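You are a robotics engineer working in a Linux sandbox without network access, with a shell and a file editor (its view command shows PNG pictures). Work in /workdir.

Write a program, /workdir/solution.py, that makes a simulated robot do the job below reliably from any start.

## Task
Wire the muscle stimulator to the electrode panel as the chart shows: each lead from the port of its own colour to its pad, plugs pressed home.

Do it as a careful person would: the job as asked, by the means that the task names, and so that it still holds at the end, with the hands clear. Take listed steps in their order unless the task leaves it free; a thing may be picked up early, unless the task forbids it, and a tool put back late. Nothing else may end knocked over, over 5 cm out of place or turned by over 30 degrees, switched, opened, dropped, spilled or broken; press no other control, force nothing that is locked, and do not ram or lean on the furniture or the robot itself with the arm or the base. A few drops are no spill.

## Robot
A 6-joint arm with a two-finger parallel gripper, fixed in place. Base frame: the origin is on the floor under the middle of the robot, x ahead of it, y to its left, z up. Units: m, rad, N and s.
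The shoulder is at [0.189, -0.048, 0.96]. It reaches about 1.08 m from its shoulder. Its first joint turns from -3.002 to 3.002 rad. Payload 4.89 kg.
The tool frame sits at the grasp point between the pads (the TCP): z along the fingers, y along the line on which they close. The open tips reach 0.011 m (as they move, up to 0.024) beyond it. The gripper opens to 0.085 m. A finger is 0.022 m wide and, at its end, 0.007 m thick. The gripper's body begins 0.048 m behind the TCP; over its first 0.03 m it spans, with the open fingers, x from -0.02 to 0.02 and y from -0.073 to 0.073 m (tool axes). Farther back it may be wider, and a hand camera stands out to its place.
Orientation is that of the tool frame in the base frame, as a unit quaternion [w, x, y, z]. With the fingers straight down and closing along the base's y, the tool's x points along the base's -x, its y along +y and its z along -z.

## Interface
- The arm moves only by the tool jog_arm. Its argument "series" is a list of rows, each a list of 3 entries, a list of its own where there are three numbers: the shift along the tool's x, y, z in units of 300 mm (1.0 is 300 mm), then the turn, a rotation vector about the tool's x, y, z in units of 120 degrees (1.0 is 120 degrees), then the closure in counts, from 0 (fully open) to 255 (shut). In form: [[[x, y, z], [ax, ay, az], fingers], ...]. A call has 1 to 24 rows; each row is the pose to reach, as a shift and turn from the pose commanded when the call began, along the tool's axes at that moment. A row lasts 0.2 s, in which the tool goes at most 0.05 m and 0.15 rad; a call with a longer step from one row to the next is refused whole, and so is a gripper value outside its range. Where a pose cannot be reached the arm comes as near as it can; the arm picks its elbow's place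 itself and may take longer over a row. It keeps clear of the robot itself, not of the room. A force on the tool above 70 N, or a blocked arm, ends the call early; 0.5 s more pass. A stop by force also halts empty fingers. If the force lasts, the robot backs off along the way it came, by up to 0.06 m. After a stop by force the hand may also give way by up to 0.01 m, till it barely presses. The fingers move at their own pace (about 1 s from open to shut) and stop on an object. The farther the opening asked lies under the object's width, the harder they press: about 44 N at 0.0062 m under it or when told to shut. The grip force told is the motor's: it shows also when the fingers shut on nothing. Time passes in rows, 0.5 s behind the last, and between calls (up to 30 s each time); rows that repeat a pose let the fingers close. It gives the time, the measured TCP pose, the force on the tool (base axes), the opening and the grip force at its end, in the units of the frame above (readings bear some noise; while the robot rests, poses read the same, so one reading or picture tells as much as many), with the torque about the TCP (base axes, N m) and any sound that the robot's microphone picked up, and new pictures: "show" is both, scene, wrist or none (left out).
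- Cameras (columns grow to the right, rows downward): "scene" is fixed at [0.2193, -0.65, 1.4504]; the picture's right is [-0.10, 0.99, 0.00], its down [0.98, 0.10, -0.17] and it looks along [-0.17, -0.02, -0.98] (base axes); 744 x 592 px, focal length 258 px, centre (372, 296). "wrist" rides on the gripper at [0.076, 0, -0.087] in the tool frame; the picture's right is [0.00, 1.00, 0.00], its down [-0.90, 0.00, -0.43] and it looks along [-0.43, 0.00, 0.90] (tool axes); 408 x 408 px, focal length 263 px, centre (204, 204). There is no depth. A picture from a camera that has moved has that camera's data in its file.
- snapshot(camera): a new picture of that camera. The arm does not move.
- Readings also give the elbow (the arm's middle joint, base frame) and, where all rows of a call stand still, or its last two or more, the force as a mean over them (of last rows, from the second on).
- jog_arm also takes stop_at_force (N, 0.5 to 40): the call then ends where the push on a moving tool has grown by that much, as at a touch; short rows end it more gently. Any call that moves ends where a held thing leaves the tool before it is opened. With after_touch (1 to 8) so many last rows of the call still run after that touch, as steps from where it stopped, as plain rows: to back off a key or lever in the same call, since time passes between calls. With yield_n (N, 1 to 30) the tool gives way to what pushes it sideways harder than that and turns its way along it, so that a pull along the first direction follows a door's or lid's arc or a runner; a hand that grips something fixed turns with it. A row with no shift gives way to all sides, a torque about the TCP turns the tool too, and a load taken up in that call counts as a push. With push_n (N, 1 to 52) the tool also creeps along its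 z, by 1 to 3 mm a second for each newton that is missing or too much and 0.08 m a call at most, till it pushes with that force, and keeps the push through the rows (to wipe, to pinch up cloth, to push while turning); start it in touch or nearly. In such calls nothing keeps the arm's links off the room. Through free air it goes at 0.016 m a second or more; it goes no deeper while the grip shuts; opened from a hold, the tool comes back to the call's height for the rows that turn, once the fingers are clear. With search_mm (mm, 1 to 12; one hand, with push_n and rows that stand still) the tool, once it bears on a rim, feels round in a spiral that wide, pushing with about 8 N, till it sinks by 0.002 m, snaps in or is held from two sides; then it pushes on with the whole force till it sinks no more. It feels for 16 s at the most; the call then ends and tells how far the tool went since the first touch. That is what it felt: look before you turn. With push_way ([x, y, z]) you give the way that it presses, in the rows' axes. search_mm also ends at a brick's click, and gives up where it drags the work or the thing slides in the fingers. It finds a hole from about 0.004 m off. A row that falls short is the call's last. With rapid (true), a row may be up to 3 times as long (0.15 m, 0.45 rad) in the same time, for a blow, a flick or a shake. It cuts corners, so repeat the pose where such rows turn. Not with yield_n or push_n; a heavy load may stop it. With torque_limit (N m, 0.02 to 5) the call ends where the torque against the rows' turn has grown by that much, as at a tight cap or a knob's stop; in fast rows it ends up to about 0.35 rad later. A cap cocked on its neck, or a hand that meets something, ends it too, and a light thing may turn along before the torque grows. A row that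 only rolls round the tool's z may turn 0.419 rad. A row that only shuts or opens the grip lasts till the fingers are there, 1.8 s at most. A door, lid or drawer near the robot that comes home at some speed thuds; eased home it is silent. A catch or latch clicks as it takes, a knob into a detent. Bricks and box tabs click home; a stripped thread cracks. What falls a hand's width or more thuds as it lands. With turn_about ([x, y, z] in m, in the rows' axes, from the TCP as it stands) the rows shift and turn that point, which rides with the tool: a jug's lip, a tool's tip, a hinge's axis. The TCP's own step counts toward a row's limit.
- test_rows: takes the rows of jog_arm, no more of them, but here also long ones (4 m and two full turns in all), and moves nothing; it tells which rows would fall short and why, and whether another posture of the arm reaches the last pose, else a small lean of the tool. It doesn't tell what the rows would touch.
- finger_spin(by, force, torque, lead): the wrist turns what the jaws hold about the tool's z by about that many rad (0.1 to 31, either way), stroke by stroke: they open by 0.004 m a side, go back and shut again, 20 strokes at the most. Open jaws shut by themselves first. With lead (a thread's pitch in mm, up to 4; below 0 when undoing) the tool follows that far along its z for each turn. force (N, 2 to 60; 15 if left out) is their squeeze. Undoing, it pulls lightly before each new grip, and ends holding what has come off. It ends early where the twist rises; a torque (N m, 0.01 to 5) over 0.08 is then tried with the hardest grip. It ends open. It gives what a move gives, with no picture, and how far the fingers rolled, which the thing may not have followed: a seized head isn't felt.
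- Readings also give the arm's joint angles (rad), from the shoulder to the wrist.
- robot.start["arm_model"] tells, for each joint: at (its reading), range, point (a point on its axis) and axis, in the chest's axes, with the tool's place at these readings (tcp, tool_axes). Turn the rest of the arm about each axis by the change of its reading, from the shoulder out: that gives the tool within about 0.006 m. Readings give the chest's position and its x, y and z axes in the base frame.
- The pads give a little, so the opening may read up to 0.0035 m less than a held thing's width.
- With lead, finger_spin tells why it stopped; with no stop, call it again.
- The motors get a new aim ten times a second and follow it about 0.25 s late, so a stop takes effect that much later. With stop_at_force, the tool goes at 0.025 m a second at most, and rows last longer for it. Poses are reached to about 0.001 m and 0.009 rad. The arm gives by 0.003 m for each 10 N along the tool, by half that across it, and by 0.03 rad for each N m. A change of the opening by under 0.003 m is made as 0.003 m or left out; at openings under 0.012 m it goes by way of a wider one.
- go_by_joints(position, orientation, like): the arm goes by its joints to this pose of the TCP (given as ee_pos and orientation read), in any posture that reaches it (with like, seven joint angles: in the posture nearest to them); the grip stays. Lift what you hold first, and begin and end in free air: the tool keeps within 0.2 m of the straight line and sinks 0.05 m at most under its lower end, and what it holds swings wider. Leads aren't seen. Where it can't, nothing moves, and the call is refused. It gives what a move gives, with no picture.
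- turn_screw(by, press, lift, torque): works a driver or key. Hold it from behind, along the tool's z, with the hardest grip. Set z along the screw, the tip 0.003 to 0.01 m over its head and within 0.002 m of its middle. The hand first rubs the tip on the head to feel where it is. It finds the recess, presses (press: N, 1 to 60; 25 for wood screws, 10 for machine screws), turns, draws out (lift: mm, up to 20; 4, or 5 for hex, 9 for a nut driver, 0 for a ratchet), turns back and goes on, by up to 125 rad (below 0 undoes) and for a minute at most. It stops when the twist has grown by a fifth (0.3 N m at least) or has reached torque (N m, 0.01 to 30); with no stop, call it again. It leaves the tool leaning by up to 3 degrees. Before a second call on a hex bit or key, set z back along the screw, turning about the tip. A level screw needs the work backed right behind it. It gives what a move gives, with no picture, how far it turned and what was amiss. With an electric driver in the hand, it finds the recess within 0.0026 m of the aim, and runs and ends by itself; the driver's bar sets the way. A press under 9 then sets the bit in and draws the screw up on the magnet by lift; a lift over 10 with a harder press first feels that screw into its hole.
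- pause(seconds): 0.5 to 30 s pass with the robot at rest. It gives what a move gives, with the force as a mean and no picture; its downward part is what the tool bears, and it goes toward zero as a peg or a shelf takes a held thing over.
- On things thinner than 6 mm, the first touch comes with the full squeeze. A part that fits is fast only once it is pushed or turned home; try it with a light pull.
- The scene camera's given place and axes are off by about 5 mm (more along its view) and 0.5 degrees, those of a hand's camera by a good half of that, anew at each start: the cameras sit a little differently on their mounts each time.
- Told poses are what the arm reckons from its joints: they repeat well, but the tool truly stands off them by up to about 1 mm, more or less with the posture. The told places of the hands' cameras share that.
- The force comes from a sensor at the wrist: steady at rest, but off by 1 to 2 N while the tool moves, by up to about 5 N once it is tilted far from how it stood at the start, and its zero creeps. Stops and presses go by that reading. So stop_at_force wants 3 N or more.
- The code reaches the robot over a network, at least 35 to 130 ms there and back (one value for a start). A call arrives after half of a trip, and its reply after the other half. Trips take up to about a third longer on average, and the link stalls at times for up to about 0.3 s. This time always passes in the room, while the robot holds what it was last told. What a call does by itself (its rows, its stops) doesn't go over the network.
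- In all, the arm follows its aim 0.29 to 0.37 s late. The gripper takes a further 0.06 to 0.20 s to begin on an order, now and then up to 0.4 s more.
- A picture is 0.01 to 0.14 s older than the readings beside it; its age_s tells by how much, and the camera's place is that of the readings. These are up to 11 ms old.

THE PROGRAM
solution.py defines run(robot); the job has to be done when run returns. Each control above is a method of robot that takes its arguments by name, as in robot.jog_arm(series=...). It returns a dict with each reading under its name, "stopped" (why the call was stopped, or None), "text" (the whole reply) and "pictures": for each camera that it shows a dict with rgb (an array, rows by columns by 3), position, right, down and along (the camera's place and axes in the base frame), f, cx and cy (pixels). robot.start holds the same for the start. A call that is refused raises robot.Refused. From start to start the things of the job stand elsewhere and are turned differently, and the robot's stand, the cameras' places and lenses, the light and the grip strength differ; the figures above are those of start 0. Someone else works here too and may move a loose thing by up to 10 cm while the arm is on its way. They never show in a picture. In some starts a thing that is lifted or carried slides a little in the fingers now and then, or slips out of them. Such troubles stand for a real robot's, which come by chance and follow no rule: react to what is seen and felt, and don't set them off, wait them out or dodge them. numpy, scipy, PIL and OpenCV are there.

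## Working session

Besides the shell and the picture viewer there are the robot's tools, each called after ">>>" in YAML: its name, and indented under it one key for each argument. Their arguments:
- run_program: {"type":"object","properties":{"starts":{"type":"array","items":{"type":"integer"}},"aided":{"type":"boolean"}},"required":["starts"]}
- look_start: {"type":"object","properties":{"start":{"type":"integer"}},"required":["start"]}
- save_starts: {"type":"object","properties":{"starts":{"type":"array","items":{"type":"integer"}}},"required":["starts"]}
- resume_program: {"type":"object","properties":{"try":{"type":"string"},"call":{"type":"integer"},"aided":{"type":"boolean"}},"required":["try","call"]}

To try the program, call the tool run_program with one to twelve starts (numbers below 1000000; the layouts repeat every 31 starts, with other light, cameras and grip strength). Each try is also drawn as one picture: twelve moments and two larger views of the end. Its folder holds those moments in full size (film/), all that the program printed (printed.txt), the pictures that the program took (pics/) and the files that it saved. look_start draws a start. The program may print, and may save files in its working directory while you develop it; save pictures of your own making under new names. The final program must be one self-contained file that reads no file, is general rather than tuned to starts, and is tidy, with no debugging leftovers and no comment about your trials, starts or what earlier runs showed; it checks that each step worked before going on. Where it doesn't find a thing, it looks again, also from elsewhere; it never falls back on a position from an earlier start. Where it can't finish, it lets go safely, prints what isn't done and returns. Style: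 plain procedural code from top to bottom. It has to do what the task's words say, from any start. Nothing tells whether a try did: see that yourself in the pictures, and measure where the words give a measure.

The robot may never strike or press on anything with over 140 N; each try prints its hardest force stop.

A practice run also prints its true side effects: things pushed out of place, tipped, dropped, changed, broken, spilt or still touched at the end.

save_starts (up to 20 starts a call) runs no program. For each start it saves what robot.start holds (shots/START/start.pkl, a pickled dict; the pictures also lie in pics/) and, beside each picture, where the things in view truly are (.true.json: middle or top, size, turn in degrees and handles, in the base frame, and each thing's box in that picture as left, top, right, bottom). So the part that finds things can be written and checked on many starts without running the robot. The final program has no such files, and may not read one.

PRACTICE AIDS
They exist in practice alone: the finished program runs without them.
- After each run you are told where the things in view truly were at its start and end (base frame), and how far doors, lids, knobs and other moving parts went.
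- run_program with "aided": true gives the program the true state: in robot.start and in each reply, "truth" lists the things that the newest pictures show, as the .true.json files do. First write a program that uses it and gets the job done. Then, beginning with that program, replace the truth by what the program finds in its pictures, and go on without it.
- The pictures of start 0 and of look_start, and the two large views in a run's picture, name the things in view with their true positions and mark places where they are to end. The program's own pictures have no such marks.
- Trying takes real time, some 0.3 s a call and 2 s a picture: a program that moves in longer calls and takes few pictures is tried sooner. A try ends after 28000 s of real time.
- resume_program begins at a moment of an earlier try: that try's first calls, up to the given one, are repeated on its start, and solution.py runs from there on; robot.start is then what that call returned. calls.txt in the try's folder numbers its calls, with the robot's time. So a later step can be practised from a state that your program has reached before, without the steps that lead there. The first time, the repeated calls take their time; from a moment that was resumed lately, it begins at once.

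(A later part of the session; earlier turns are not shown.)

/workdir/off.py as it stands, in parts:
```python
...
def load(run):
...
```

```bash
cd /workdir && sed -n 1,330p parts/e_work.py
```

```text
# ---------------------------------------------------------------- taking a plug

def within_reach(plug):
    """Whether a plug lies as near to its lead's other end, if that is plugged in, as the lead allows."""
    return all(np.linalg.norm(plug.centre - socket(*where)) < LEAD_LENGTH + 0.04
               for where in sockets_of(plug.colour) if where in S.filled)


def follow_box(view, k):
    """Take over a box's new place if the picture shows that it has been moved; True if so."""
    box = S.boxes[k]
    seen = locate_box(view, box, 0.13, 0.6)
    log("box", k, seen and (round(seen.score, 2), seen.top - box.top, round(wrap(seen.yaw - box.yaw), 3), list(seen.holes)))
    if seen and (np.linalg.norm(seen.top - box.top) > 0.004 or abs(wrap(seen.yaw - box.yaw)) > 0.05):
        log("BOX MOVED")
        S.boxes[k] = seen
    return S.boxes[k] is seen


def overview():
    """A picture of the whole bench, with the boxes' places brought up to date."""
    set_grip(OPEN)
    for _ in range(3):
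        view = look(bench(0.0, 0.1), 0.52, S.front)
        if view:
            for k in (0, 1):
                if follow_box(view, k):
                    near = look(S.boxes[k].top, 0.3, S.front)
                    S.boxes[k] = near and locate_box(near, S.boxes[k], 0.02, 0.12) or S.boxes[k]
            return view
        rise_clear()
    raise GiveUp("the arm cannot get over the bench")


def loose_plugs(views):
    """A map of the table, with the loose plugs that the views show."""
    chart = table_map([view for view in views if view], bench(0.0, 0.16), 0.52, 0.27)
    chart.plugs = []
    for colour in (colour for colour in range(5) if free_sockets(colour)):
        plugs = [measure_plug(plug, chart.views) for plug in spot_plugs(chart, colour)[:4]]
        for plug in plugs:
            if plug: log("plug", (colour, plug.centre, round(plug.yaw, 2), round(plug.rise, 2), round(plug.roll, 2), round(plug.misfit, 2)))
        plugs = [plug for plug in plugs if plug and within_reach(plug)]
        chart.plugs += sorted(plugs, key=lambda plug: plug.doubt)[:len(free_sockets(colour))]
    return chart


def survey():
    """Look for the loose plugs from nearby, and from more places if a lead shows none."""
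    views = [overview()]
    begun = [colour for colour in range(5) if len(free_sockets(colour)) == 1]
    wanted = begun or [colour for colour in range(5) if free_sockets(colour)]
    chart = table_map(views, bench(0.0, 0.16), 0.52, 0.27)
    spotted = [plug.centre for colour in wanted for plug in spot_plugs(chart, colour)[:len(free_sockets(colour))]
               if within_reach(plug)]
    aheads = [(centre - S.middle) @ level(S.front) for centre in spotted] or [0.18]
    targets = [bench(right, np.clip((min(aheads) + max(aheads)) / 2, 0.15, 0.3)) for right in (0.2, 0.0, -0.2)]
    views += [look(target, 0.33, S.front) for target in (spotted[:1] if begun and spotted else targets)]
    chart = loose_plugs(views)
    if set(wanted) - {plug.colour for plug in chart.plugs}:
        log("LOOK AGAIN")
        views += [look(bench(right, ahead), 0.33, S.front)
                  for right, ahead in ((-0.36, 0.2), (-0.27, 0.0), (-0.09, 0.0), (0.09, 0.0), (0.27, 0.0), (0.36, 0.2), (0.0, 0.25))]
        chart = loose_plugs(views)
    return chart


def held_point(hold, along):
    """A point on the held plug's axis, in the tool's frame."""
    return hold.middle + along * np.array([np.sin(hold.angle), 0.0, np.cos(hold.angle)])


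def corner_pose(corner, heading, lean):
    """The pose whose fingertips have their lowest corner at a point."""
    pose = np.array([0.0, 0.0, 0.0, heading, lean])
    return shifted(pose, corner - axes(pose) @ [-PAD_HALF_WIDTH * np.sign(lean), 0.0, PAD_TIP])


def grasp_pose(plug, grasp):
    """The pose whose fingertips take the plug's body, clear of its front face and of what it lies on."""
    facing = np.sign(np.cos(grasp.skew))
    along = facing * (BODY_HALF - 0.004 - 2 * PAD_HALF_WIDTH * np.cos(grasp.lean)) + grasp.along
    corner = plug.centre + along * plug_axes(plug)[:, 0] + (grasp.lift - PLUG_HALF) * UP
    corner[2] = max(corner[2], ground(corner) + grasp.lift)
    return corner_pose(corner, plug.yaw + grasp.skew, max(0.01, grasp.lean + facing * np.clip(plug.rise, -0.3, 0.15)))


def foreign_gap(chart, colour, point, yaw):
    """How near other loose leads pass by the side of a point on this one."""
    others = [other for other in range(5) if other != colour and len(free_sockets(other)) == 2]
    row, column = cell_of(chart, point).round().astype(int)
    near = np.s_[max(row - 40, 0):max(row + 40, 0), max(column - 40, 0):max(column + 40, 0)]
    cells = chart.grid[near][chart.shares[near][..., others].sum(-1) > 0.5] - point
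    return abs(cells[abs(cells @ level(yaw)) < 0.012] @ level(yaw + np.pi / 2)).min(initial=1.0)


def room_at(pose, gap, plugs):
    """The hand's room at a grasp and how it crowds the standing leads; None if the arm cannot come down on it."""
    balls = body_balls(pose, gap)
    if balls is None or any(arm_posture(pose + [0, 0, 0.08, turn, 0]) is None for turn in (-0.03, 0.03)):
        return None
    room = hard_room(balls, [plug for plug in plugs if np.linalg.norm(plug.centre - pose[:3]) < 0.15])
    return 1500 * max(0.0, 0.004 - room) + 0.3 * brushing(balls) if room > 0.0008 else None


def plan_grasp(chart, plug, styles=((0.785, 0), (0.7, 0), (0.61, 0)), skews=(0.0, 0.1, -0.1, 0.18, -0.18)):
    """The best way to take a plug, of the styles (lean, shift towards the pin); None if the fingers find no room."""
    others = [other for other in chart.plugs
              if other.colour != plug.colour or np.linalg.norm(other.centre - plug.centre) > 0.008]
    beside = foreign_gap(chart, plug.colour, plug.centre - 0.005 * level(plug.yaw), plug.yaw)
    grasps = []
    for (lean, along), gap, skew in itertools.product(styles, (0.027, 0.021), skews):
        crowded, askew = beside < gap / 2 + 0.009, abs(np.sin(skew))
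        grasp = SimpleNamespace(lean=lean, along=along, gap=gap + 0.03 * askew, skew=skew,
                                lift=0.0052 if crowded else 0.0022)
        price = room_at(grasp_pose(plug, grasp), grasp.gap, others)
        if price is not None and room_at(grasp_pose(plug, grasp), 2 * PLUG_HALF, others) is not None:
            price += 8 * abs(styles[0][0] - lean) + 150 * abs(along) + 100 * (0.027 - gap)
            grasp.price = price + 15 * askew + 1.5 * crowded
            grasps.append(grasp)
    return min(grasps, key=lambda grasp: grasp.price, default=None)


def sight_again(plug, view):
    """The plug as a new picture shows it, or None if it no longer lies there."""
    near = table_map([view], on_plane(view, project(view, plug.centre), S.table + PLUG_HALF), 0.05, 0.05)
    for spotted in spot_plugs(near, plug.colour):
        centre = on_plane(view, project(view, spotted.centre), plug.centre[2])
        if np.linalg.norm(centre - plug.centre) < 0.012 and abs(wrap(spotted.yaw - plug.yaw)) < 0.4:
            return SimpleNamespace(colour=plug.colour, centre=centre, yaw=spotted.yaw, rise=plug.rise, roll=plug.roll)
    return None


def holding():
    return abs(S.reading["finger_gap"] - 2 * PLUG_HALF) < 0.0013


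def rise_clear():
    move(shifted(here(), 0.08 * UP))


def make_hold(colour, centre, way):
    """How a plug with this middle and this way of its pin sits in the fingers as they stand."""
    place, R = tool()
    anchors = [where for where in sockets_of(colour) if where in S.filled]
    return SimpleNamespace(colour=colour, middle=(centre - place) @ R * [1, 0, 1], taken_at=here(),
                           angle=np.arctan2(way @ R[:, 0], way @ R[:, 2]), anchor=anchors[0] if anchors else None)


def lay_flat(plug):
    """Press a plug that the fingers have caught by its edges against what it lies on, so that it rolls square."""
    before = here()[2]
    press(12, rows=6)
    press(1)
    plug.centre[2] = max(plug.centre[2] + here()[2] - before, ground(plug.centre) + PLUG_HALF)
    log("FLATTENED", S.reading["finger_gap"], round(here()[2] - before, 4))


def take(chart, plug, grasp):
    """Take a plug off the table; how it sits in the fingers, or None."""
    set_grip(grip_for(grasp.gap))
    if not travel(shifted(grasp_pose(plug, grasp), 0.08 * UP)):
        return None
    views = sorted(chart.views, key=lambda view: np.linalg.norm(camera(view)[0] - plug.centre))[:1]
    for start, end in ((0.045, 0.018), (0.017, 0.0)):
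        view = snapshot()
        seen = sight_again(plug, view)
        if seen is None:
            log("PLUG HAS GONE")
            rise_clear()
            return None
        views = [view] + (views if np.linalg.norm(seen.centre - plug.centre) < 0.004 else [])
        plug = fit_plug(seen, views)
        log("refit", plug.centre, round(plug.yaw, 3), round(plug.rise, 2), round(plug.roll, 2), round(plug.misfit, 2), len(views))
        pose = grasp_pose(plug, grasp)
        if arm_posture(pose) is None or not move(shifted(pose, start * UP)):
            rise_clear()
            return None
        move(shifted(pose, end * UP), stop_at_force=6)
        if here()[2] > pose[2] + end + 0.003:
            log("BLOCKED", here() - unwound(pose), S.reading["force"], S.reading["stopped"])
            rise_clear()
            return None
    set_grip(SHUT)
    log("gap", S.reading["finger_gap"], S.reading["grip_force"], S.reading["force"])
    if S.reading["finger_gap"] > 2 * PLUG_HALF + 0.0002:
        lay_flat(plug)
    if not holding():
        set_grip(grip_for(grasp.gap))
        rise_clear()
        return None
    hold = make_hold(plug.colour, plug.centre, plug_axes(plug)[:, 0])
    log("seat", hold.middle, round(hold.angle, 3))
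    move(shifted(here(), 0.06 * UP), step=0.025)
    return hold if holding() else None


def set_down(pose, hold=None):
    """Carry what the fingers hold to a pose on the table, and leave it there."""
    if S.reading["finger_gap"] > 0.001:
        stops = best_way(here(), shifted(pose, 0.04 * UP), 2 * PLUG_HALF, hold)[1]
        if move(*stops, shifted(pose, 0.02 * UP), step=0.025):
            move(shifted(pose, 0.002 * UP), stop_at_force=4)
    set_grip(grip_for(0.024))
    rise_clear()


# ---------------------------------------------------------------- freeing a plug that is hemmed in

def better_place(chart, plug, pose):
    """The pose in which the hand, holding on as at the given pose, lays the plug in the open; None if none."""
    rest = SimpleNamespace(grid=chart.grid, shares=chart.shares, plugs=[p for p in chart.plugs if p is not plug])
    clutter = cv2.blur((~chart.bare & (chart.shares[..., plug.colour] < 0.1)).astype(np.float32), (45, 45))
    along_bench = wrap(2 * (S.front + np.pi / 2 - plug.yaw)) / 2
    anchors = [socket(*where) for where in sockets_of(plug.colour) if where in S.filled]
    places = []
    for right, ahead, turn in itertools.product(np.arange(-0.06, 0.061, 0.03), np.arange(-0.04, 0.25, 0.02),
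                                                (0.0, along_bench / 2, along_bench)):
        centre = np.r_[(plug.centre + bench(right, ahead) - S.middle)[:2], S.table + PLUG_HALF]
        moved = np.linalg.norm(centre - plug.centre)
        if moved > 0.025 and all(np.linalg.norm(centre - anchor) < LEAD_LENGTH - 0.08 for anchor in anchors):
            price = 30 * ndimage.map_coordinates(clutter, cell_of(chart, [centre]), order=0, cval=1.0)[0]
            price += 200 * max(0.0, 0.06 - box_distance(centre)) + 30 * moved + abs(turn)
            places.append((price, centre, turn))
    options = []
    for price, centre, turn in sorted(places, key=lambda place: place[0])[:25]:
        laid = SimpleNamespace(colour=plug.colour, centre=centre, yaw=plug.yaw + turn, rise=0.0, roll=0.0)
        grasp = plan_grasp(rest, laid, skews=(0.0,))
        end = np.r_[centre + Rotation.from_rotvec(turn * UP).apply(pose[:3] - plug.centre), pose[3] + turn, pose[4]]
        end[2] = max(end[2], pose[2] - plug.centre[2] + centre[2], corner_pose(S.middle, 0.0, pose[4])[2])
        room = room_at(end, 0.024, rest.plugs)
        if grasp and room is not None and abs(unwound(end)[3] - unwound(pose)[3]) < 2:
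            options.append((price + grasp.price + room, end))
    log("place", options and min(options, key=lambda option: option[0])[1] - pose)
    return min(options, key=lambda option: option[0])[1] if options else None


def shift_by_body(chart, plug):
    """Lift a plug by its body, with the hand as upright as need be, and lay it in the open; False if no room."""
    styles = (0.01, 0), (0.01, 0.014), (0.01, -0.014), (0.35, 0), (0.7, 0)
    grasp = plan_grasp(chart, plug, styles, (0.0, 0.2, -0.2, np.pi, np.pi + 0.2, np.pi - 0.2))
    log("shift", grasp)
    if grasp is None or grasp.price > 9:
        return False
    hold = take(chart, plug, grasp)
    if hold:
        place = better_place(chart, plug, hold.taken_at)
        set_down(hold.taken_at if place is None else place, hold)
    return True


def shift_by_lead(chart, plug):
    """Pinch a plug's lead and draw the plug into the open by it; False if the fingers find no room."""
    options = []
    for count, (point, way) in enumerate(follow_lead(chart, plug)):
        crowding = 600 * max(0.0, 0.02 - foreign_gap(chart, plug.colour, point, way))
        for skew, flip, lean in itertools.product((0.0, 0.4, -0.4), (0.0, np.pi), (0.0, 0.3, 0.6)):
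            pose = corner_pose(np.r_[point[:2], S.table + 0.001], way + skew + flip, lean)
            price = room_at(pose, 0.022, chart.plugs)
            if price is not None:
                options.append((price + crowding + 0.5 * abs(count - 1) + 5 * abs(skew) + 3 * lean, pose))
    price, pose = min(options, key=lambda option: option[0], default=(np.inf, None))
    log("pinch", round(price, 1), pose)
    if price > 8:
        return False
    set_grip(grip_for(0.02))
    if not travel(shifted(pose, 0.08 * UP)) or sight_again(plug, snapshot()) is None:
        return True
    move(shifted(pose, 0.05 * UP))
    move(shifted(pose, -0.004 * UP), stop_at_force=4)
    if here()[2] < pose[2] + 0.003:
        move(shifted(here(), 0.0012 * UP))
        set_grip(SHUT)
        log("pinched", here() - unwound(pose), S.reading["finger_gap"])
    if 0.0005 < S.reading["finger_gap"] < 0.0065:
        pose = here()
        move(shifted(pose, 0.02 * UP))
        place = better_place(chart, plug, pose)
        set_down(pose if place is None else place)
    else:
        set_grip(grip_for(0.02))
        rise_clear()
    return True


def shift_by_top(chart, plug):
    """Slide a plug slowly towards the open with the shut fingertips on its top; False if they cannot get there."""
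    def crowding(way):
        path = plug.centre + np.outer([0.01, 0.02, 0.035], level(way))
        near = sum(np.clip(0.04 - np.linalg.norm(path - other.centre, axis=1), 0, None) for other in others)
        price = 300 * (near + 2 * np.clip(0.05 - box_distance(path), 0, None)).sum() + 3 * abs(np.sin(way - plug.yaw))
        return price + hazard(line(pose, shifted(pose, path[-1] - plug.centre), 0.01), 0.0)

    others = [other for other in chart.plugs if other is not plug]
    options = []
    for turn, aside in itertools.product(np.arange(4) * np.pi / 2, (0.0, 0.004, -0.004, 0.008, -0.008)):
        tip = plug.centre + aside * level(plug.yaw + np.pi / 2) + PLUG_HALF * UP
        pose = corner_pose(tip, plug.yaw + turn, 0.0)
        price = room_at(pose, 0.0, others)
        if price is not None:
            options.append((price + 300 * abs(aside) + 600 * max(0.0, abs(aside * np.cos(turn)) - 0.004), pose))
    if not options:
        return False
    pose = min(options, key=lambda option: option[0])[1]
    way = min(np.arange(0, 2 * np.pi, 0.3), key=crowding)
    log("DRAG", pose, round(way, 2))
    set_grip(grip_for(0.03))
    if not travel(shifted(pose, 0.08 * UP)) or sight_again(plug, snapshot()) is None:
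        return True
    set_grip(SHUT)
    move(shifted(pose, 0.04 * UP))
    move(shifted(pose, -0.004 * UP), stop_at_force=4)
    touched = here()[2]
    for _ in range(5):
        if abs(touched - pose[2]) > 0.008 or abs(here()[2] - touched) > 0.002:
            break
        move(shifted(here(), 0.007 * level(way)), step=0.0015, push_n=4, push_way=[0, 0, 1])
        log("dragged", here() - unwound(pose), S.reading["force"], S.reading["stopped"])
    rise_clear()
    return True


def shift_plug(chart, plug):
    """Move a plug that the leaning hand cannot get at to where it can, by other means after fruitless tries."""
    means = [shift_by_body, shift_by_lead, shift_by_top]
    first = S.tries[plug.colour] // 2 % 3
    any(shift(chart, plug) for shift in means[first:] + means[:first])
```

```bash
cd /workdir && sed -n 330,620p parts/e_work.py; cat parts/z_run.py; cat devwrap.py; cat build.sh; cat res.py; cat off.py
```

```text
# ---------------------------------------------------------------- plugging in

def pin_pose(hold, point, heading):
    """The pose that holds the plug upright with its pin's tip at a point."""
    pose = np.array([0.0, 0.0, 0.0, heading, -hold.angle])
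    return shifted(pose, point - axes(pose) @ held_point(hold, BODY_HALF + PIN_LENGTH))


def overhanging(where, colour):
    """Points, seen from straight above, at which other leads hang about a socket."""
    wired = [other for other in range(5) if other != colour and len(free_sockets(other)) < 2]
    view = look(socket(*where), 0.3, S.front) if wired else None
    if view is None:
        return np.zeros((0, 3))
    grid = plane_grid(socket(*where) + 0.035 * UP, 0.0, 0.12, 0.12, 0.001)
    shades, seen = sample(view, tint(view), grid)
    return grid[seen & (colour_shares(shades)[..., wired].sum(-1) > 0.5)]


def clear_run_up(cables, hole, heading):
    """How far before a socket the plug must come down, so as to push hanging leads aside and not trap them."""
    ahead, aside = (cables - hole) @ level(heading), (cables - hole) @ level(heading + np.pi / 2)
    for run_up in np.arange(0.0, 0.12, 0.005):
        if (np.maximum(abs(ahead - run_up - 0.002), abs(aside)) < 0.013 + 0.08 * run_up).sum() < 4:
            break
    return run_up


def plan_approach(hold, where, cables):
    """The side from which to come to a socket, the run-up, and the stops on the way to above its beginning."""
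    hole = socket(*where)
    options = []
    for turn in np.arange(-1.4, 1.41, 0.2):
        heading = S.front + turn
        run_up = clear_run_up(cables, hole, heading)
        above = pin_pose(hold, hole + 0.006 * UP, heading)
        hover = shifted(above, run_up * level(heading) + 0.04 * UP)
        price = hazard([hover, *line(shifted(above, run_up * level(heading)), above, 0.012)], 0.022, hold)
        price += 0.5 * hazard([shifted(hover, out * level(heading)) for out in (0.04, 0.08)], 0.022)
        options.append((price + 3 * abs(turn) + 40 * run_up, heading, run_up, hover))
    ways = []
    for price, heading, run_up, hover in sorted(options, key=lambda option: option[0])[:3]:
        for out in (0.17, 0.11, 0.05):
            stage = shifted(hover, max(0.0, out - run_up) * level(heading) + 0.01 * UP)
            first, stops = best_way(here(), stage, 2 * PLUG_HALF, hold)
            last = hazard(line(stage, hover), 2 * PLUG_HALF, hold)
            ways.append((2 * price + first + last - (0 if hold.anchor else 40 * out), heading, run_up, stops + [hover]))
    return min(ways, key=lambda way: way[0])


def draw_up(by):
    move(shifted(here(), by * UP), step=0.02)


def standing_out(hold, hole):
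    """How far the held plug is from home, by the place of the fingers."""
    place, R = tool()
    return (place + R @ hold.middle - hole)[2] - BODY_HALF


def aim(view, hold, where):
    """From above a socket, see where it is and whether the plug has slid in the fingers."""
    place, R = tool()
    posed = place + R @ hold.middle, R @ Rotation.from_rotvec([0, hold.angle - np.pi / 2, 0]).as_matrix()
    slide, misfit = slide_along(outline_patch(view, hold.colour, *posed, 0.012, past_fingers=False), *posed)
    hold.middle = held_point(hold, slide - 0.0007 if abs(slide - 0.0007) > 0.0012 else 0.0)
    pixel = find_holes(view, S.boxes[where[0]]).get(where[1])
    hole = socket(*where) if pixel is None else on_plane(view, pixel, socket(*where)[2])
    log("hover", pixel is not None and hole - socket(*where), "slide", round(slide, 4), round(misfit, 2), hold.middle)
    if not -0.003 < slide < 0.008 or misfit > 0.26:
        return None
    return hole if np.linalg.norm(hole - socket(*where)) > 0.0025 else socket(*where)


def come_in(hold, hole, heading, run_up):
    """Bring the pin in low over the run-up, to just above the hole."""
    above = pin_pose(hold, hole + 0.003 * UP, heading)
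    if not move(shifted(above, run_up * level(heading) + 0.002 * UP), step=0.02):
        return False
    if run_up:
        move(above, stop_at_force=10)
        log("swept", here() - unwound(above), S.reading["force"], S.reading["stopped"])
    return (here() - above)[:3] @ level(heading) < 0.004


def probe(hold, hole, heading):
    """Try the pin on and about the hole with light, straight pushes; how far ahead it sank in, or None."""
    offsets = [(0, 0), (3, 0), (-3, 0), (6, 0), (-6, 0), (1.5, 2.5), (1.5, -2.5), (-1.5, 2.5), (-1.5, -2.5), (9, 0), (-9, 0)]
    felt, flat = {}, PIN_LENGTH - 0.0003
    for _ in range(len(offsets) + 2):
        deep = [offset for offset in felt if felt[offset] < flat - SUNK]
        if not deep and not offsets:
            break
        ahead, aside = offset = min(deep, key=felt.get) if deep else offsets.pop(0)
        spot = hole + 0.001 * (ahead * level(heading) + aside * level(heading + np.pi / 2))
        above = pin_pose(hold, spot + (max(flat, PIN_LENGTH) - PIN_LENGTH + 0.003) * UP, heading)
        if not move(above, above, step=0.02) or not holding():
            break
        press(min(14.0, 0.52 * S.reading["grip_force"]), rows=8)
        felt[offset] = standing_out(hold, hole)
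        log("probe", ahead, aside, round(felt[offset], 4), S.reading["force"])
        if felt[offset] < flat - SUNK:
            return 0.001 * ahead if holding() and felt[offset] > -0.004 else None
        flat = sorted(felt.values())[-2:][0]
        draw_up(0.009)
    return None


def held_sideways():
    """Whether the socket keeps the plug from following a slight sideways move, as it does once the pin is well in."""
    start = here()[:3]
    jog([[[0, 0.003 / 0.3, 0], [0, 0, 0], S.grip]] * 2)
    followed = np.linalg.norm(here()[:3] - start)
    log("sideways", round(followed, 4), S.reading["force"])
    jog([[[0, -0.003 / 0.3, 0], [0, 0, 0], S.grip]] * 2)
    return followed < 0.002


def press_shoulders(hole, heading, lean):
    """Press a standing plug down with the fingertips on its top, braced on its collar; how far it then stands out."""
    top = corner_pose(hole + 2 * BODY_HALF * UP, heading, lean)
    move(shifted(top, 0.009 * UP), step=0.02)
    set_grip(grip_for(0.0095))
    move(shifted(top, -0.007 * UP), stop_at_force=5)
    log("touch", round(here()[2] - top[2], 4), S.reading["finger_gap"])
    if here()[2] > top[2] - 0.004:
        set_grip(SHUT)
        log("collar", S.reading["finger_gap"], S.reading["force"])
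        snapped = press(32)
        log("loaded", round(here()[2] - top[2], 4), snapped, S.reading["force"], S.reading["finger_gap"])
        press(LIGHT_TOUCH)
    out = here()[2] - top[2]
    log("home", round(out, 4), S.reading["force"], S.reading["finger_gap"])
    set_grip(grip_for(0.022))
    return out


def comb(hole, heading, lean, way):
    """Draw the open fingertips past a standing plug's foot, to take out a lead that is caught under it."""
    start = corner_pose(hole - way * 0.011 * level(heading), heading, lean)
    move(shifted(start, 0.012 * UP), step=0.02)
    move(shifted(start, -0.003 * UP), stop_at_force=4)
    felt = here()[2] - start[2]
    log("COMB", way, round(felt, 4), S.reading["force"])
    start[2] += min(felt, 0.003) + 0.0013
    move(start, shifted(start, way * 0.027 * level(heading)), stop_at_force=12)
    return felt


def back_off(heading):
    pose = here()
    move(shifted(pose, 0.004 * UP), shifted(pose, 0.03 * level(heading) + 0.01 * UP),
         shifted(pose, 0.1 * level(heading) + 0.02 * UP), step=0.025)


def press_home(hole, heading):
    """Let go of a plug that stands in its socket and press it home; how far it stands out in the end."""
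    side, lean = level(heading + np.pi / 2), here()[4]
    hole = hole + (here()[:3] - hole) @ side * side
    set_grip(grip_for(0.022))
    out = press_shoulders(hole, heading, lean)
    for way in (-1, 1, -1, 1):
        if out < HOME_WITHIN:
            break
        felt = comb(hole, heading, lean, way)
        out = press_shoulders(hole, heading, lean) - (felt if abs(felt) < 0.002 else 0.0)
    return out


def plug_in(hold, where, cables):
    """Carry the held plug to its socket and press it home; True if it sits there."""
    for _ in range(2):
        price, heading, run_up, stops = plan_approach(hold, where, cables)
        log("approach", round(price, 1), "turn", round(wrap(heading - S.front), 2), "run-up", round(run_up, 3), len(stops))
        if price > 400 or not move(*stops, step=0.025) or not holding():
            log("CARRY STOPPED", S.reading["stopped"], S.reading["finger_gap"])
            return False
        view = snapshot()
        if find_holes(view, S.boxes[where[0]]) or not follow_box(view, where[0]):
            break
    hole = aim(view, hold, where)
    if hole is None:
        return False
    spot = hole + S.habit[where[0]] * level(heading)
    ahead = probe(hold, spot, heading) if come_in(hold, spot, heading, run_up) else None
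    if ahead is not None:
        snapped = press(26)
        log("pushed", round(standing_out(hold, hole), 4), snapped, S.reading["force"], S.reading["finger_gap"])
        press(2)
        if snapped or held_sideways():
            S.habit[where[0]] += 0.4 * ahead
            out = press_home(hole, heading)
            back_off(heading)
            if out > -0.004:
                S.filled[where] = SimpleNamespace(heading=heading, out=out)
            return where in S.filled
    draw_up(0.022)
    move(shifted(here(), 0.025 * UP + 0.03 * level(heading)), step=0.02)
    return False


def check_plugs():
    """Look at the plugs from the front, and strike off those that no longer stand in their sockets."""
    overview()
    for k, box in enumerate(S.boxes):
        view = look(box.top, 0.3, S.front, 0.7)
        holes = find_holes(view, box) if view else {}
        for colour in range(5):
            where = sockets_of(colour)[k]
            if view and where in S.filled:
                centre = socket(*where) + BODY_HALF * UP
                upright = Rotation.from_euler("ZY", [S.filled[where].heading, np.pi / 2]).as_matrix()
                _, pixels, share = outline_patch(view, colour, centre, upright, 0.008)
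                off_disc = np.linalg.norm(on_plane(view, pixels, box.top[2]) - socket(*where), axis=1) > 0.017 * (k == 0)
                slide, misfit = slide_along((view, pixels[off_disc], share[off_disc]), centre, upright)
                log("check", where, round(slide, 4), round(misfit, 2), where[1] in holes)
                if misfit > 0.45 or misfit > 0.28 and where[1] in holes:
                    log("STRUCK", where)
                    del S.filled[where]


# ---------------------------------------------------------------- the job

def choose(chart):
    """The next plug, its socket and its grasp: a lead once begun, else one that lies on top, back pads first."""
    options = []
    for colour in range(5):
        sockets = free_sockets(colour)
        plugs = [plug for plug in chart.plugs if plug.colour == colour]
        if not sockets or not plugs or S.tries[colour] > MOST_TRIES:
            continue
        port, pad = (socket(*where) for where in sockets_of(colour))
        end = S.tries[colour] // 4 % len(plugs)
        plug = sorted(plugs, key=lambda plug: plug.centre @ (pad - port))[end]
        price = 120 * (pad - S.boxes[1].top) @ level(S.front) - 2 * colour + 2 * max(0, S.tries[colour] - 1)
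        if len(sockets) == 1:
            price -= 100
        else:
            hidden = covered_length(chart, plugs) if len(plugs) == 2 else 1.5
            log("lead", colour, "hidden", round(hidden, 2))
            price += 15 * np.clip(hidden - 0.7, 0, 2.5) + 0.1 * hidden
        grasp = plan_grasp(chart, plug)
        log("option", colour, round(price, 1), grasp)
        options.append((price + (min(grasp.price, 3) if grasp else 3), plug, sockets[end], grasp))
    return min(options, key=lambda option: option[0])[1:] if options else None


def work_on(chart, plug, where, grasp):
    """Plug a plug in, or move it to where that can be done; True if it is home."""
    log("CHOICE", plug.colour, where, grasp and (grasp.lean, round(grasp.gap, 3), grasp.skew, grasp.lift, round(grasp.price, 1)))
    if grasp is None or grasp.price > 7 or S.tries[plug.colour] % 4 == 3:
        shift_plug(chart, plug)
        return False
    cables = overhanging(where, plug.colour)
    hold = take(chart, plug, grasp)
    if hold and plug_in(hold, where, cables):
        return True
    log("FAILED")
    if hold and S.grip == SHUT:
        set_down(hold.taken_at, hold)
    return False


def wire():
    """Plug in one plug after the other, until a last look finds them all in place or nothing more helps."""
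    for _ in range(MOST_ROUNDS):
        if len(S.filled) == 10:
            check_plugs()
        if len(S.filled) == 10:
            return
        chart = survey()
        choice = choose(chart)
        if choice is None:
            log("NO CHOICE")
            return
        colour = choice[0].colour
        S.tries[colour] = 0 if work_on(chart, *choice) else S.tries[colour] + 1


def let_go():
    """Lower whatever the fingers hold till it touches, release it, and lift the hand away."""
    if S.grip == SHUT and S.reading["finger_gap"] > 0.001:
        move(np.r_[here()[:2], S.table + 0.02, here()[3:]], stop_at_force=4)
    set_grip(grip_for(0.03))
    rise_clear()


def run(robot):
    S.robot, S.reading, S.grip, S.mount = robot, robot.start, OPEN, np.zeros(6)
    S.joint_range = np.delete(np.array(robot.start["arm_model"]["range"], float), 2, axis=0)
    S.hands, S.filled, S.pads, S.tries, S.habit = {}, {}, [], [0] * 5, [0.0, 0.0]
    try:
        find_bench()
        S.pads = read_chart()
        print("chart:", ", ".join(f"port {port + 1} to pad {PAD_NAMES[pad]}" for port, pad in enumerate(S.pads)))
        wire()
    except (GiveUp, robot.Refused) as reason:
        print("stopped:", reason)
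        let_go()
    if not S.pads:
        print("not done: no lead is wired")
    for colour, pad in enumerate(S.pads):
        lead = f"the lead from port {colour + 1} to pad {PAD_NAMES[pad]}"
        if free_sockets(colour):
            print(f"not done: {lead} is not plugged in")
        elif max(S.filled[where].out for where in sockets_of(colour)) > HOME_WITHIN:
            print(f"not done: a plug of {lead} does not go fully home")
    log("FILLED", len(S.filled))
import sys, os, pickle, time, shutil, traceback, importlib.util
import numpy as np
class Proxy:
    def __init__(s, robot):
        s._r = robot; s.start = robot.start; s.Refused = robot.Refused; s.calls = [('start', {}, s._slim(robot.start))]
    def _slim(s, r):
        r = dict(r); r['text'] = r.get('text', '').split('truth:')[0]; return r
    def __getattr__(s, name):
        def call(**k):
            r = getattr(s._r, name)(**k); s.calls.append((name, k, s._slim(r))); return r
        return call
def run(robot):
    shutil.copy('/workdir/src.py', 'src_used.py')
    spec = importlib.util.spec_from_file_location('src', 'src_used.py'); src = importlib.util.module_from_spec(spec); spec.loader.exec_module(src)
    p = Proxy(robot); t0 = time.time(); out = open('log.txt', 'w')
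    np.set_printoptions(suppress=True, precision=4, linewidth=200)
    def log(*a): print("[%d]" % (len(p.calls) - 1), " ".join(str(x) for x in a).replace("np.float64", "").replace("array", ""), file=out, flush=True)
    src.log = log; src.print = lambda *a: (log('PRINT', *a), print(*a) if not str(a[0]).startswith('chart') else 0)
    states = {}; survey = src.survey
    def saved_survey(*a, **k):
        states[len(p.calls) - 1] = pickle.dumps({k: v for k, v in vars(src.S).items() if k not in ('robot', 'reading')})
        return survey(*a, **k)
    src.survey = saved_survey
    def restore(run, call):
        st = pickle.load(open(f'/workdir/runs/{run}/states.pkl', 'rb')); vars(src.S).update(pickle.loads(st[max(k for k in st if k <= call)]))
        src.S.robot = p; src.S.reading = robot.start
        for b, kind in zip(src.S.boxes, (src.STIMULATOR, src.PANEL)): b.kind = kind
    src.restore = restore
    try:
        if os.path.exists('/workdir/exp_on.py'):
            src.robot = p; exec(open('/workdir/exp_on.py').read(), vars(src))
        else:
            src.run(p)
    except Exception:
        log(traceback.format_exc()); print(traceback.format_exc()[-400:])
    finally:
        log('real time', round(time.time() - t0), 'cpu', round(time.process_time())); pickle.dump(p.calls, open('calls.pkl', 'wb')); pickle.dump(states, open('states.pkl', 'wb'))
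#!/bin/bash
cd /workdir; cat parts/*.py > src.py; cp devwrap.py solution.py; python3 -c "import ast;ast.parse(open('src.py').read())"
import sys,glob,pickle,re,numpy as np
for d in sorted(glob.glob('/workdir/runs/%s_*'%sys.argv[1]),key=lambda d:int(d.split('start')[-1])):
    L=open(d+'/log.txt').read().splitlines(); T='\n'.join(L)
    home=[float(x)*1000 for x in re.findall(r'\] home (\S+)',T)]; g=re.findall(r'\] gap \S+ (\S+)',T)
    print(d.split('/')[-1], L[-1], '| grip',g[:1],'| run-ups',[x for x in re.findall(r'run-up (\S+)',T) if float(x)],'| extra probes',len(re.findall(r'probe (?!0 0)',T)),'| home %.1f..%.1f'%(min(home),max(home)) if home else '')
    out=[]
    for l in L:
        m=re.search(r'(FAILED|STOPPED|GONE|BLOCKED|AFRESH|MOVED|NO CHOICE|shift|pinch |DRAG|FLATTENED|COMB|PULLED|LOOK AGAIN|sideways|STRUCK|SLID|FILLED [0-9]$|travel [0-9][0-9])',l)
        if m: out.append(l.split(']')[0][1:]+':'+m.group(1))
        if re.search(r'Error|PRINT (?!chart)',l): out.append(l[:150])
        m=re.search(r'check \S+ \S+ (\S+) (\S+)',l)
        if m and (abs(float(m.group(1)))>0.0046 or float(m.group(2))>0.27): out.append(l)
    if out: print('    ',' '.join(out))
    calls=pickle.load(open(d+'/calls.pkl','rb'))
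    ev=[(i,(r.get('stopped') or '')[:70]) for i,(n,k,r) in enumerate(calls) if r.get('stopped') and 'as much as was asked' not in r['stopped']]
    ev+=[(i,l) for i,(n,k,r) in enumerate(calls) for l in r.get('text','').splitlines() if l.startswith('heard') and l!='heard: snap']
    if ev: print('    ',ev)
import pickle, numpy as np, importlib, cv2, glob
from PIL import Image
from types import SimpleNamespace
import src
from src import *
np.set_printoptions(suppress=True, precision=4, linewidth=200)
src.log=lambda *a: print('  ',*a)
def load(run):
    calls=pickle.load(open(f'/workdir/runs/{run}/calls.pkl','rb'))
    S.joint_range = np.delete(np.array(calls[0][2]["arm_model"]["range"], float), 2, axis=0)
    S.mount=np.zeros(6); views={}
    class R:
        def snapshot(s,camera): return s.r
    S.robot=R()
    for i,(n,k,r) in enumerate(calls):
        if 'ee_pos' in r: S.reading=r
        if n=='snapshot' and 'wrist' in r['pictures']:
            S.robot.r=r; v=snapshot(); v.truth=r.get('truth'); v.i=i; views[i]=v
    return calls,views
def show(ims,cols=4,scale=1,out='v/a.png'):
    ims=[np.clip(i if i.ndim==3 else np.dstack([i]*3),0,255).astype(np.uint8) for i in ims]
    ims=[cv2.resize(i,None,fx=scale,fy=scale,interpolation=cv2.INTER_CUBIC if scale>1 else cv2.INTER_AREA) for i in ims]
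    h=max(i.shape[0] for i in ims);w=max(i.shape[1] for i in ims);rows=-(-len(ims)//cols)
    o=np.zeros((rows*h,min(cols,len(ims))*w,3),np.uint8)
    for k,i in enumerate(ims): o[k//cols*h:k//cols*h+i.shape[0],k%cols*w:k%cols*w+i.shape[1]]=i
    Image.fromarray(o).save('/workdir/'+out)
```

```bash
cd /workdir && ls; ls shots | head -40; ls shots/14/pics 2>/dev/null; cat shots/14/pics/*scene*.true.json | head -c 3000; ls runs | tail -30
```

```text
__pycache__
build.sh
devwrap.py
ed.py
lg.sh
lib.py
mont.py
off.py
parts
pics
res.py
runs
sh.py
shots
solution.py
src.py
start0
t1.py
t2.py
t3.py
t4.py
t5.py
tr.py
v
0
1
10
11
12
13
14
15
16
17
18
19
2
20
21
22
23
24
25
26
27
28
29
3
30
4
5
6
7
8
9
000_scene.json
000_scene.png
000_scene.true.json
000_wrist.json
000_wrist.png
000_wrist.true.json
{"time_s": 0.0, "things": [{"name": "blue lead", "centre": [0.659, -0.395, 0.743], "corners": [[0.45, -0.377, 0.747], [0.45, -0.377, 0.747], [0.869, -0.413, 0.747], [0.869, -0.413, 0.747]], "top_z": 0.747, "box": [229, 277, 351, 283]}, {"name": "blue plug", "centre": [0.89, -0.414, 0.747], "size": [0.014, 0.014, 0.048], "yaw": -163.0, "tilt": 90, "foot_top_z": [0.74, 0.754], "box": [216, 274, 230, 280]}, {"name": "blue plug", "centre": [0.428, -0.375, 0.747], "size": [0.014, 0.014, 0.048], "yaw": 154.0, "tilt": 90, "foot_top_z": [0.74, 0.754], "box": [351, 280, 366, 285]}, {"name": "yellow lead", "centre": [0.576, -0.367, 0.743], "corners": [[0.786, -0.369, 0.747], [0.366, -0.364, 0.747], [0.366, -0.364, 0.747], [0.786, -0.369, 0.747]], "top_z": 0.747, "box": [250, 283, 377, 286]}, {"name": "yellow plug", "centre": [0.808, -0.37, 0.747], "size": [0.014, 0.014, 0.048], "yaw": 159.0, "tilt": 90, "foot_top_z": [0.74, 0.754], "box": [236, 281, 250, 286]}, {"name": "yellow plug", "centre":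 [0.345, -0.364, 0.747], "size": [0.014, 0.014, 0.048], "yaw": 177.0, "tilt": 90, "foot_top_z": [0.74, 0.754], "box": [377, 282, 391, 287]}, {"name": "green lead", "centre": [0.53, -0.446, 0.743], "corners": [[0.74, -0.447, 0.747], [0.32, -0.445, 0.747], [0.32, -0.445, 0.747], [0.74, -0.447, 0.747]], "top_z": 0.747, "box": [270, 272, 390, 275]}, {"name": "green plug", "centre": [0.762, -0.447, 0.747], "size": [0.014, 0.014, 0.048], "yaw": -150.0, "tilt": 90, "foot_top_z": [0.74, 0.754], "box": [256, 270, 270, 275]}, {"name": "green plug", "centre": [0.299, -0.445, 0.747], "size": [0.014, 0.014, 0.048], "yaw": 167.0, "tilt": 90, "foot_top_z": [0.74, 0.754], "box": [390, 271, 403, 276]}, {"name": "orange lead", "centre": [0.574, -0.495, 0.743], "corners": [[0.784, -0.496, 0.747], [0.364, -0.495, 0.747], [0.364, -0.495, 0.747], [0.784, -0.496, 0.747]], "top_z": 0.747, "box": [261, 266, 377, 269]}, {"name": "orange plug", "centre": [0.806, -0.496, 0.747], "size": [0.014, 0.014, 0.048], "yaw": 160.0, "tilt": 90, "foot_top_z": [0.74, 0.754], "box": [248, 264, 261, 269]}, {"name": "orange plug", "centre": [0.343, -0.495, 0.747], "size": [0.014, 0.014, 0.048], "yaw": 178.0, "tilt": 90, "foot_top_z": [0.74, 0.754], "box": [377, 265, 390, 269]}, {"name": "red lead", "centre": [0.55, -0.525, 0.743], "corners": [[0.76, -0.525, 0.747], [0.34, -0.525, 0.747], [0.34, -0.525, 0.747], [0.76, -0.525, 0.747]], "top_z": 0.747, "box": [270, 263, 383, 266]}, {"name": "red plug", "centre": [0.782, -0.525, 0.747], "size": [0.014, 0.014, 0.048], "yaw": 175.0, "tilt": 90, "foot_top_z": [0.74, 0.754], "box": [257, 261, 270, 265]}, {"name": "red plug", "centre": [0.318, -0.525, 0.747], "size": [0.014, 0.014, 0.048], "yaw": 166.0, "tilt": 90, "foot_top_z": [0.74, 0.754], "box": [383, 261, 396, 266]},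 {"name": "green mailer left inner wall", "centre": [0.164, -0.491, 0.741], "handles": [[0.187, -0.491, 0.741]], "moves": "turns", "axis": [0.0, -1.0, 0.0], "pivot": [0.133, -0.491, 0.741], "now": 0.015_start10
016_start10
017_start10
018_start0
018_start11
018_start3
018_start4
018_start6
018_start7
018_start8
018_start9
019_start0
020_start0
021_start11
022_start11
023_start11
024_start0
024_start11
024_start12
024_start4
024_start6
024_start9
025_start13
025_start14
025_start15
025_start17
025_start18
025_start19
025_start20
025_start21
```

```bash
cd /workdir && cat sh.py lg.sh tr.py; ./lg.sh 025_start14 | sed -n 1,200p | cut -c1-170 | awk -F'[][]' '$2>=160 && $2<=290'
```

```text
from off import *
import sys
calls,V=load(sys.argv[1]); cols=int(sys.argv[2]); sc=float(sys.argv[3])
ims=[]
for a in sys.argv[4:]:
    i=min(V,key=lambda k:abs(k-int(a))); im=np.clip(255*(V[i].rgb/255)**0.7,0,255).astype(np.uint8).copy(); cv2.putText(im,str(i),(4,14),0,.5,(255,255,255),1); ims.append(im)
show(ims,cols,sc)
#!/bin/bash
# usage: lg.sh run  (short log)
grep -v -e '] plug ' -e '] option' -e '] lead ' -e '] box [01] ' -e '] refit' -e '] seat' -e '] touch' -e '] scan' /workdir/runs/$1/log.txt | cut -c1-${2:-150}
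from off import *
import sys
run,a,b,col=sys.argv[1],int(sys.argv[2]),int(sys.argv[3]),sys.argv[4]
calls,V=load(run)
for i in range(a,b+1):
    n,k,r=calls[i]
    if 'ee_pos' in r: S.reading=r
    elif i>a: pass
    place,R=tool(); ts=[t for t in r.get('truth',[]) if col+' plug' in t['name']]
    t=min(ts,key=lambda t:np.linalg.norm(np.array(t['centre'])-place)) if ts else None
    print(i,n[:4],{x:(y if x!='series' else len(y)) for x,y in k.items() if x not in('push_way','camera')},here().round(3),'F',r.get('force'),'gap',r.get('finger_gap'),t and (t['centre'],t.get('tilt'),((np.array(t['centre'])-place)@R*1000).round(0)),[l for l in r['text'].splitlines() if l.startswith('heard')],(r.get('stopped') or '')[:50])
[160] hover [-0.0003 -0.0001  0.    ] slide -0.0005 0.15 [-0.0035  0.      0.0248]
[163] probe 0 0 0.0045 [-3.9, 3.1, 12.7]
[164] pushed 0.0002 True [-5.7, 3.9, 23.7] 0.0136
[170] collar 0.0077 [-0.5, -0.3, 1.3]
[171] loaded -0.0001 False [-6.5, 5.8, 29.9] 0.0077
[172] home 0.0003 [-1.3, 2.7, 6.5] 0.0077
[179] CHOICE 2 (1, 0) None
[179] shift namespace(lean=0.01, along=0.014, gap=(0.027), skew=0.0, lift=0.0052, price=(3.6))
[188] gap 0.0139 38.0 [0.7, -0.5, 0.6]
[189] place [ 0.0616 -0.0144 -0.0011  0.      0.    ]
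[202] LOOK AGAIN
[216] CHOICE 3 (0, 3) (0.785, (0.027), 0.0, 0.0022, (0.0))
[227] gap 0.0136 37.8 [-0.2, 0.0, -0.1]
[228] approach -4.3 turn 0.0 run-up 0.0 2
[231] hover [-0.0001 -0.0005  0.    ] slide -0.0005 0.17 [-0.003   0.      0.0254]
[234] probe 0 0 0.0043 [-4.8, 1.4, 13.2]
[235] pushed -0.0003 True [-7.0, 3.9, 23.6] 0.0136
[241] collar 0.0077 [-0.8, 0.4, -0.1]
[242] loaded -0.0 False [-6.2, 5.1, 30.4] 0.0077
[243] home 0.0003 [-1.2, 3.0, 7.0] 0.0077
[250] CHOICE 2 (1, 0) (0.785, (0.027), 0.0, 0.0022, (0.0))
[258] PLUG HAS GONE
[259] FAILED
[264] CHOICE 2 (1, 0) (0.785, (0.027), 0.0, 0.0022, (0.0))
[270] PLUG HAS GONE
[271] FAILED
[276] CHOICE 2 (1, 0) (0.785, (0.027), 0.0, 0.0022, (0.0))
[276] pinch 0.0 [ 0.5358 -0.3495  0.7647  2.0418  0.    ]
[284] CHOICE 3 (1, 4) (0.785, (0.027), 0.0, 0.0022, (0.0))
```

```bash
cd /workdir && cat > /tmp/tb.py <<'E'
import json,numpy as np,pickle,cv2,glob
from PIL import Image
ims=[]
for s in range(31):
    T=json.load(open(f'shots/{s}/pics/000_scene.true.json'))['things']
    st=[t for t in T if 'stimulator' in t['name'] and 'size' in t]; pn=[t for t in T if 'panel' in t['name'] and 'size' in t]
    pl=np.array([t['centre'] for t in T if t['name'].endswith(' plug')])
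    if not st or not pn: print(s,'no boxes',[t['name'] for t in T][:30]); continue
    a,b=np.array(st[0]['centre']),np.array(pn[0]['centre']); mid=(a+b)/2; mid[2]=.74
    u=(b-a);u[2]=0;u/=np.linalg.norm(u); f=np.array([u[1],-u[0],0]); 
    if (pl.mean(0)-mid)@f<0: f=-f
    r=np.array([-f[1],f[0],0])
    print(s,len(pl),'ahead',((pl-mid)@f).min().round(3),((pl-mid)@f).max().round(3),'right',((pl-mid)@r).min().round(3),((pl-mid)@r).max().round(3),'base ahead/right',round((np.array([.06,0,0])-mid)@f,2),round((np.array([.06,0,0])-mid)@r,2))
E
python3 /tmp/tb.py; python3 sh.py 025_start14 3 1.2 176 178 183 198 202 248
```

```text
0 no boxes ['blue lead', 'blue plug', 'blue plug', 'yellow lead', 'yellow plug', 'yellow plug', 'green lead', 'green plug', 'green plug', 'orange lead', 'orange plug', 'orange plug', 'red lead', 'red plug', 'red plug']
1 no boxes ['blue lead', 'blue plug', 'blue plug', 'yellow lead', 'yellow plug', 'yellow plug', 'green lead', 'green plug', 'green plug', 'orange lead', 'orange plug', 'orange plug', 'red lead', 'red plug', 'red plug', 'back electrode panel']
2 no boxes ['blue lead', 'blue plug', 'blue plug', 'yellow lead', 'yellow plug', 'yellow plug', 'green lead', 'green plug', 'green plug', 'orange lead', 'orange plug', 'orange plug', 'red lead', 'red plug', 'red plug', 'black thumb nut']
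3 no boxes ['blue lead', 'blue plug', 'blue plug', 'yellow lead', 'yellow plug', 'yellow plug', 'green lead', 'green plug', 'green plug', 'orange lead', 'orange plug', 'orange plug', 'red lead', 'red plug', 'red plug', 'green mailer left inner wall']
4 no boxes ['blue lead', 'blue plug', 'blue plug', 'yellow lead', 'yellow plug', 'yellow plug', 'green lead', 'green plug', 'green plug', 'orange lead', 'orange plug', 'orange plug', 'red lead', 'red plug', 'red plug']
5 no boxes ['blue lead', 'blue plug', 'blue plug', 'yellow lead', 'yellow plug', 'yellow plug', 'green lead', 'green plug', 'green plug', 'orange lead', 'orange plug', 'orange plug', 'red lead', 'red plug', 'red plug']
6 no boxes ['blue lead', 'blue plug', 'blue plug', 'yellow lead', 'yellow plug', 'yellow plug', 'green lead', 'green plug', 'green plug', 'orange lead', 'orange plug', 'orange plug', 'red lead', 'red plug', 'red plug', 'green mailer left back ear']
7 no boxes ['blue lead', 'blue plug', 'blue plug', 'yellow lead', 'yellow plug', 'yellow plug', 'green lead', 'green plug', 'green plug', 'orange lead', 'orange plug', 'orange plug', 'red lead', 'red plug', 'red plug', 'green mailer left inner wall']
8 no boxes ['blue lead', 'blue plug', 'blue plug', 'yellow lead', 'yellow plug', 'yellow plug', 'green lead', 'green plug', 'green plug', 'orange lead', 'orange plug', 'orange plug', 'red lead', 'red plug', 'red plug', 'green mailer left inner wall']
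9 no boxes ['blue lead', 'blue plug', 'blue plug', 'yellow lead', 'yellow plug', 'yellow plug', 'green lead', 'green plug', 'green plug', 'orange lead', 'orange plug', 'orange plug', 'red lead', 'red plug', 'red plug', 'muscle stimulator']
10 no boxes ['blue lead', 'blue plug', 'blue plug', 'yellow lead', 'yellow plug', 'yellow plug', 'green lead', 'green plug', 'green plug', 'orange lead', 'orange plug', 'orange plug', 'red lead', 'red plug', 'red plug', 'back electrode panel']
11 no boxes ['blue lead', 'blue plug', 'blue plug', 'yellow lead', 'yellow plug', 'yellow plug', 'green lead', 'green plug', 'green plug', 'orange lead', 'orange plug', 'orange plug', 'red lead', 'red plug', 'red plug']
12 no boxes ['blue lead', 'blue plug', 'blue plug', 'yellow lead', 'yellow plug', 'yellow plug', 'green lead', 'green plug', 'green plug', 'orange lead', 'orange plug', 'orange plug', 'red lead', 'red plug', 'red plug', 'back electrode panel']
13 no boxes ['blue lead', 'blue plug', 'blue plug', 'yellow lead', 'yellow plug', 'yellow plug', 'green lead', 'green plug', 'green plug', 'orange lead', 'orange plug', 'orange plug', 'red lead', 'red plug', 'red plug', 'back electrode panel']
14 no boxes ['blue lead', 'blue plug', 'blue plug', 'yellow lead', 'yellow plug', 'yellow plug', 'green lead', 'green plug', 'green plug', 'orange lead', 'orange plug', 'orange plug', 'red lead', 'red plug', 'red plug', 'green mailer left inner wall']
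15 no boxes ['blue lead', 'blue plug', 'blue plug', 'yellow lead', 'yellow plug', 'yellow plug', 'green lead', 'green plug', 'green plug', 'orange lead', 'orange plug', 'orange plug', 'red lead', 'red plug', 'red plug', 'green mailer left inner wall']
16 no boxes ['blue lead', 'blue plug', 'blue plug', 'yellow lead', 'yellow plug', 'yellow plug', 'green lead', 'green plug', 'green plug', 'orange lead', 'orange plug', 'orange plug', 'red lead', 'red plug', 'red plug', 'muscle stimulator']
17 no boxes ['blue lead', 'blue plug', 'blue plug', 'yellow lead', 'yellow plug', 'yellow plug', 'green lead', 'green plug', 'green plug', 'orange lead', 'orange plug', 'orange plug', 'red lead', 'red plug', 'red plug']
18 no boxes ['blue lead', 'blue plug', 'yellow lead', 'yellow plug', 'yellow plug', 'green lead', 'green plug', 'green plug', 'orange lead', 'orange plug', 'red lead', 'red plug']
19 no boxes ['blue lead', 'blue plug', 'blue plug', 'yellow lead', 'yellow plug', 'yellow plug', 'green lead', 'green plug', 'green plug', 'orange lead', 'orange plug', 'orange plug', 'red lead', 'red plug', 'red plug']
20 no boxes ['blue lead', 'blue plug', 'blue plug', 'yellow lead', 'yellow plug', 'yellow plug', 'green lead', 'green plug', 'green plug', 'orange lead', 'orange plug', 'orange plug', 'red lead', 'red plug', 'red plug', 'back electrode panel']
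21 no boxes ['blue lead', 'blue plug', 'yellow lead', 'yellow plug', 'green lead', 'green plug', 'orange lead', 'orange plug', 'red lead', 'red plug', 'curved keeper rail', 'black thumb nut', 'black thumb nut', 'teal roller', 'black roller', 'muscle stimulator']
22 no boxes ['blue lead', 'blue plug', 'blue plug', 'yellow lead', 'yellow plug', 'yellow plug', 'green lead', 'green plug', 'green plug', 'orange lead', 'orange plug', 'orange plug', 'red lead', 'red plug', 'red plug']
23 no boxes ['blue lead', 'blue plug', 'blue plug', 'yellow lead', 'yellow plug', 'yellow plug', 'green lead', 'green plug', 'green plug', 'orange lead', 'orange plug', 'orange plug', 'red lead', 'red plug', 'red plug']
24 no boxes ['blue lead', 'blue plug', 'blue plug', 'yellow lead', 'yellow plug', 'yellow plug', 'green lead', 'green plug', 'green plug', 'orange lead', 'orange plug', 'orange plug', 'red lead', 'red plug', 'red plug']
25 no boxes ['blue lead', 'blue plug', 'blue plug', 'yellow lead', 'yellow plug', 'yellow plug', 'green lead', 'green plug', 'green plug', 'orange lead', 'orange plug', 'orange plug', 'red lead', 'red plug', 'red plug', 'back electrode panel']
26 no boxes ['blue lead', 'blue plug', 'blue plug', 'yellow lead', 'yellow plug', 'yellow plug', 'green lead', 'green plug', 'green plug', 'orange lead', 'orange plug', 'orange plug', 'red lead', 'red plug', 'red plug']
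27 no boxes ['blue lead', 'blue plug', 'blue plug', 'yellow lead', 'yellow plug', 'yellow plug', 'green lead', 'green plug', 'green plug', 'orange lead', 'orange plug', 'orange plug', 'red lead', 'red plug', 'red plug']
28 no boxes ['blue lead', 'blue plug', 'blue plug', 'yellow lead', 'yellow plug', 'yellow plug', 'green lead', 'green plug', 'green plug', 'orange lead', 'orange plug', 'orange plug', 'red lead', 'red plug', 'red plug', 'back electrode panel']
29 no boxes ['blue lead', 'blue plug', 'blue plug', 'yellow lead', 'yellow plug', 'yellow plug', 'green lead', 'green plug', 'green plug', 'orange lead', 'orange plug', 'orange plug', 'red lead', 'red plug', 'red plug', 'back electrode panel']
30 no boxes ['blue lead', 'blue plug', 'blue plug', 'yellow lead', 'yellow plug', 'yellow plug', 'green lead', 'green plug', 'green plug', 'orange lead', 'orange plug', 'orange plug', 'red lead', 'red plug', 'red plug', 'green mailer left lid wing']
```

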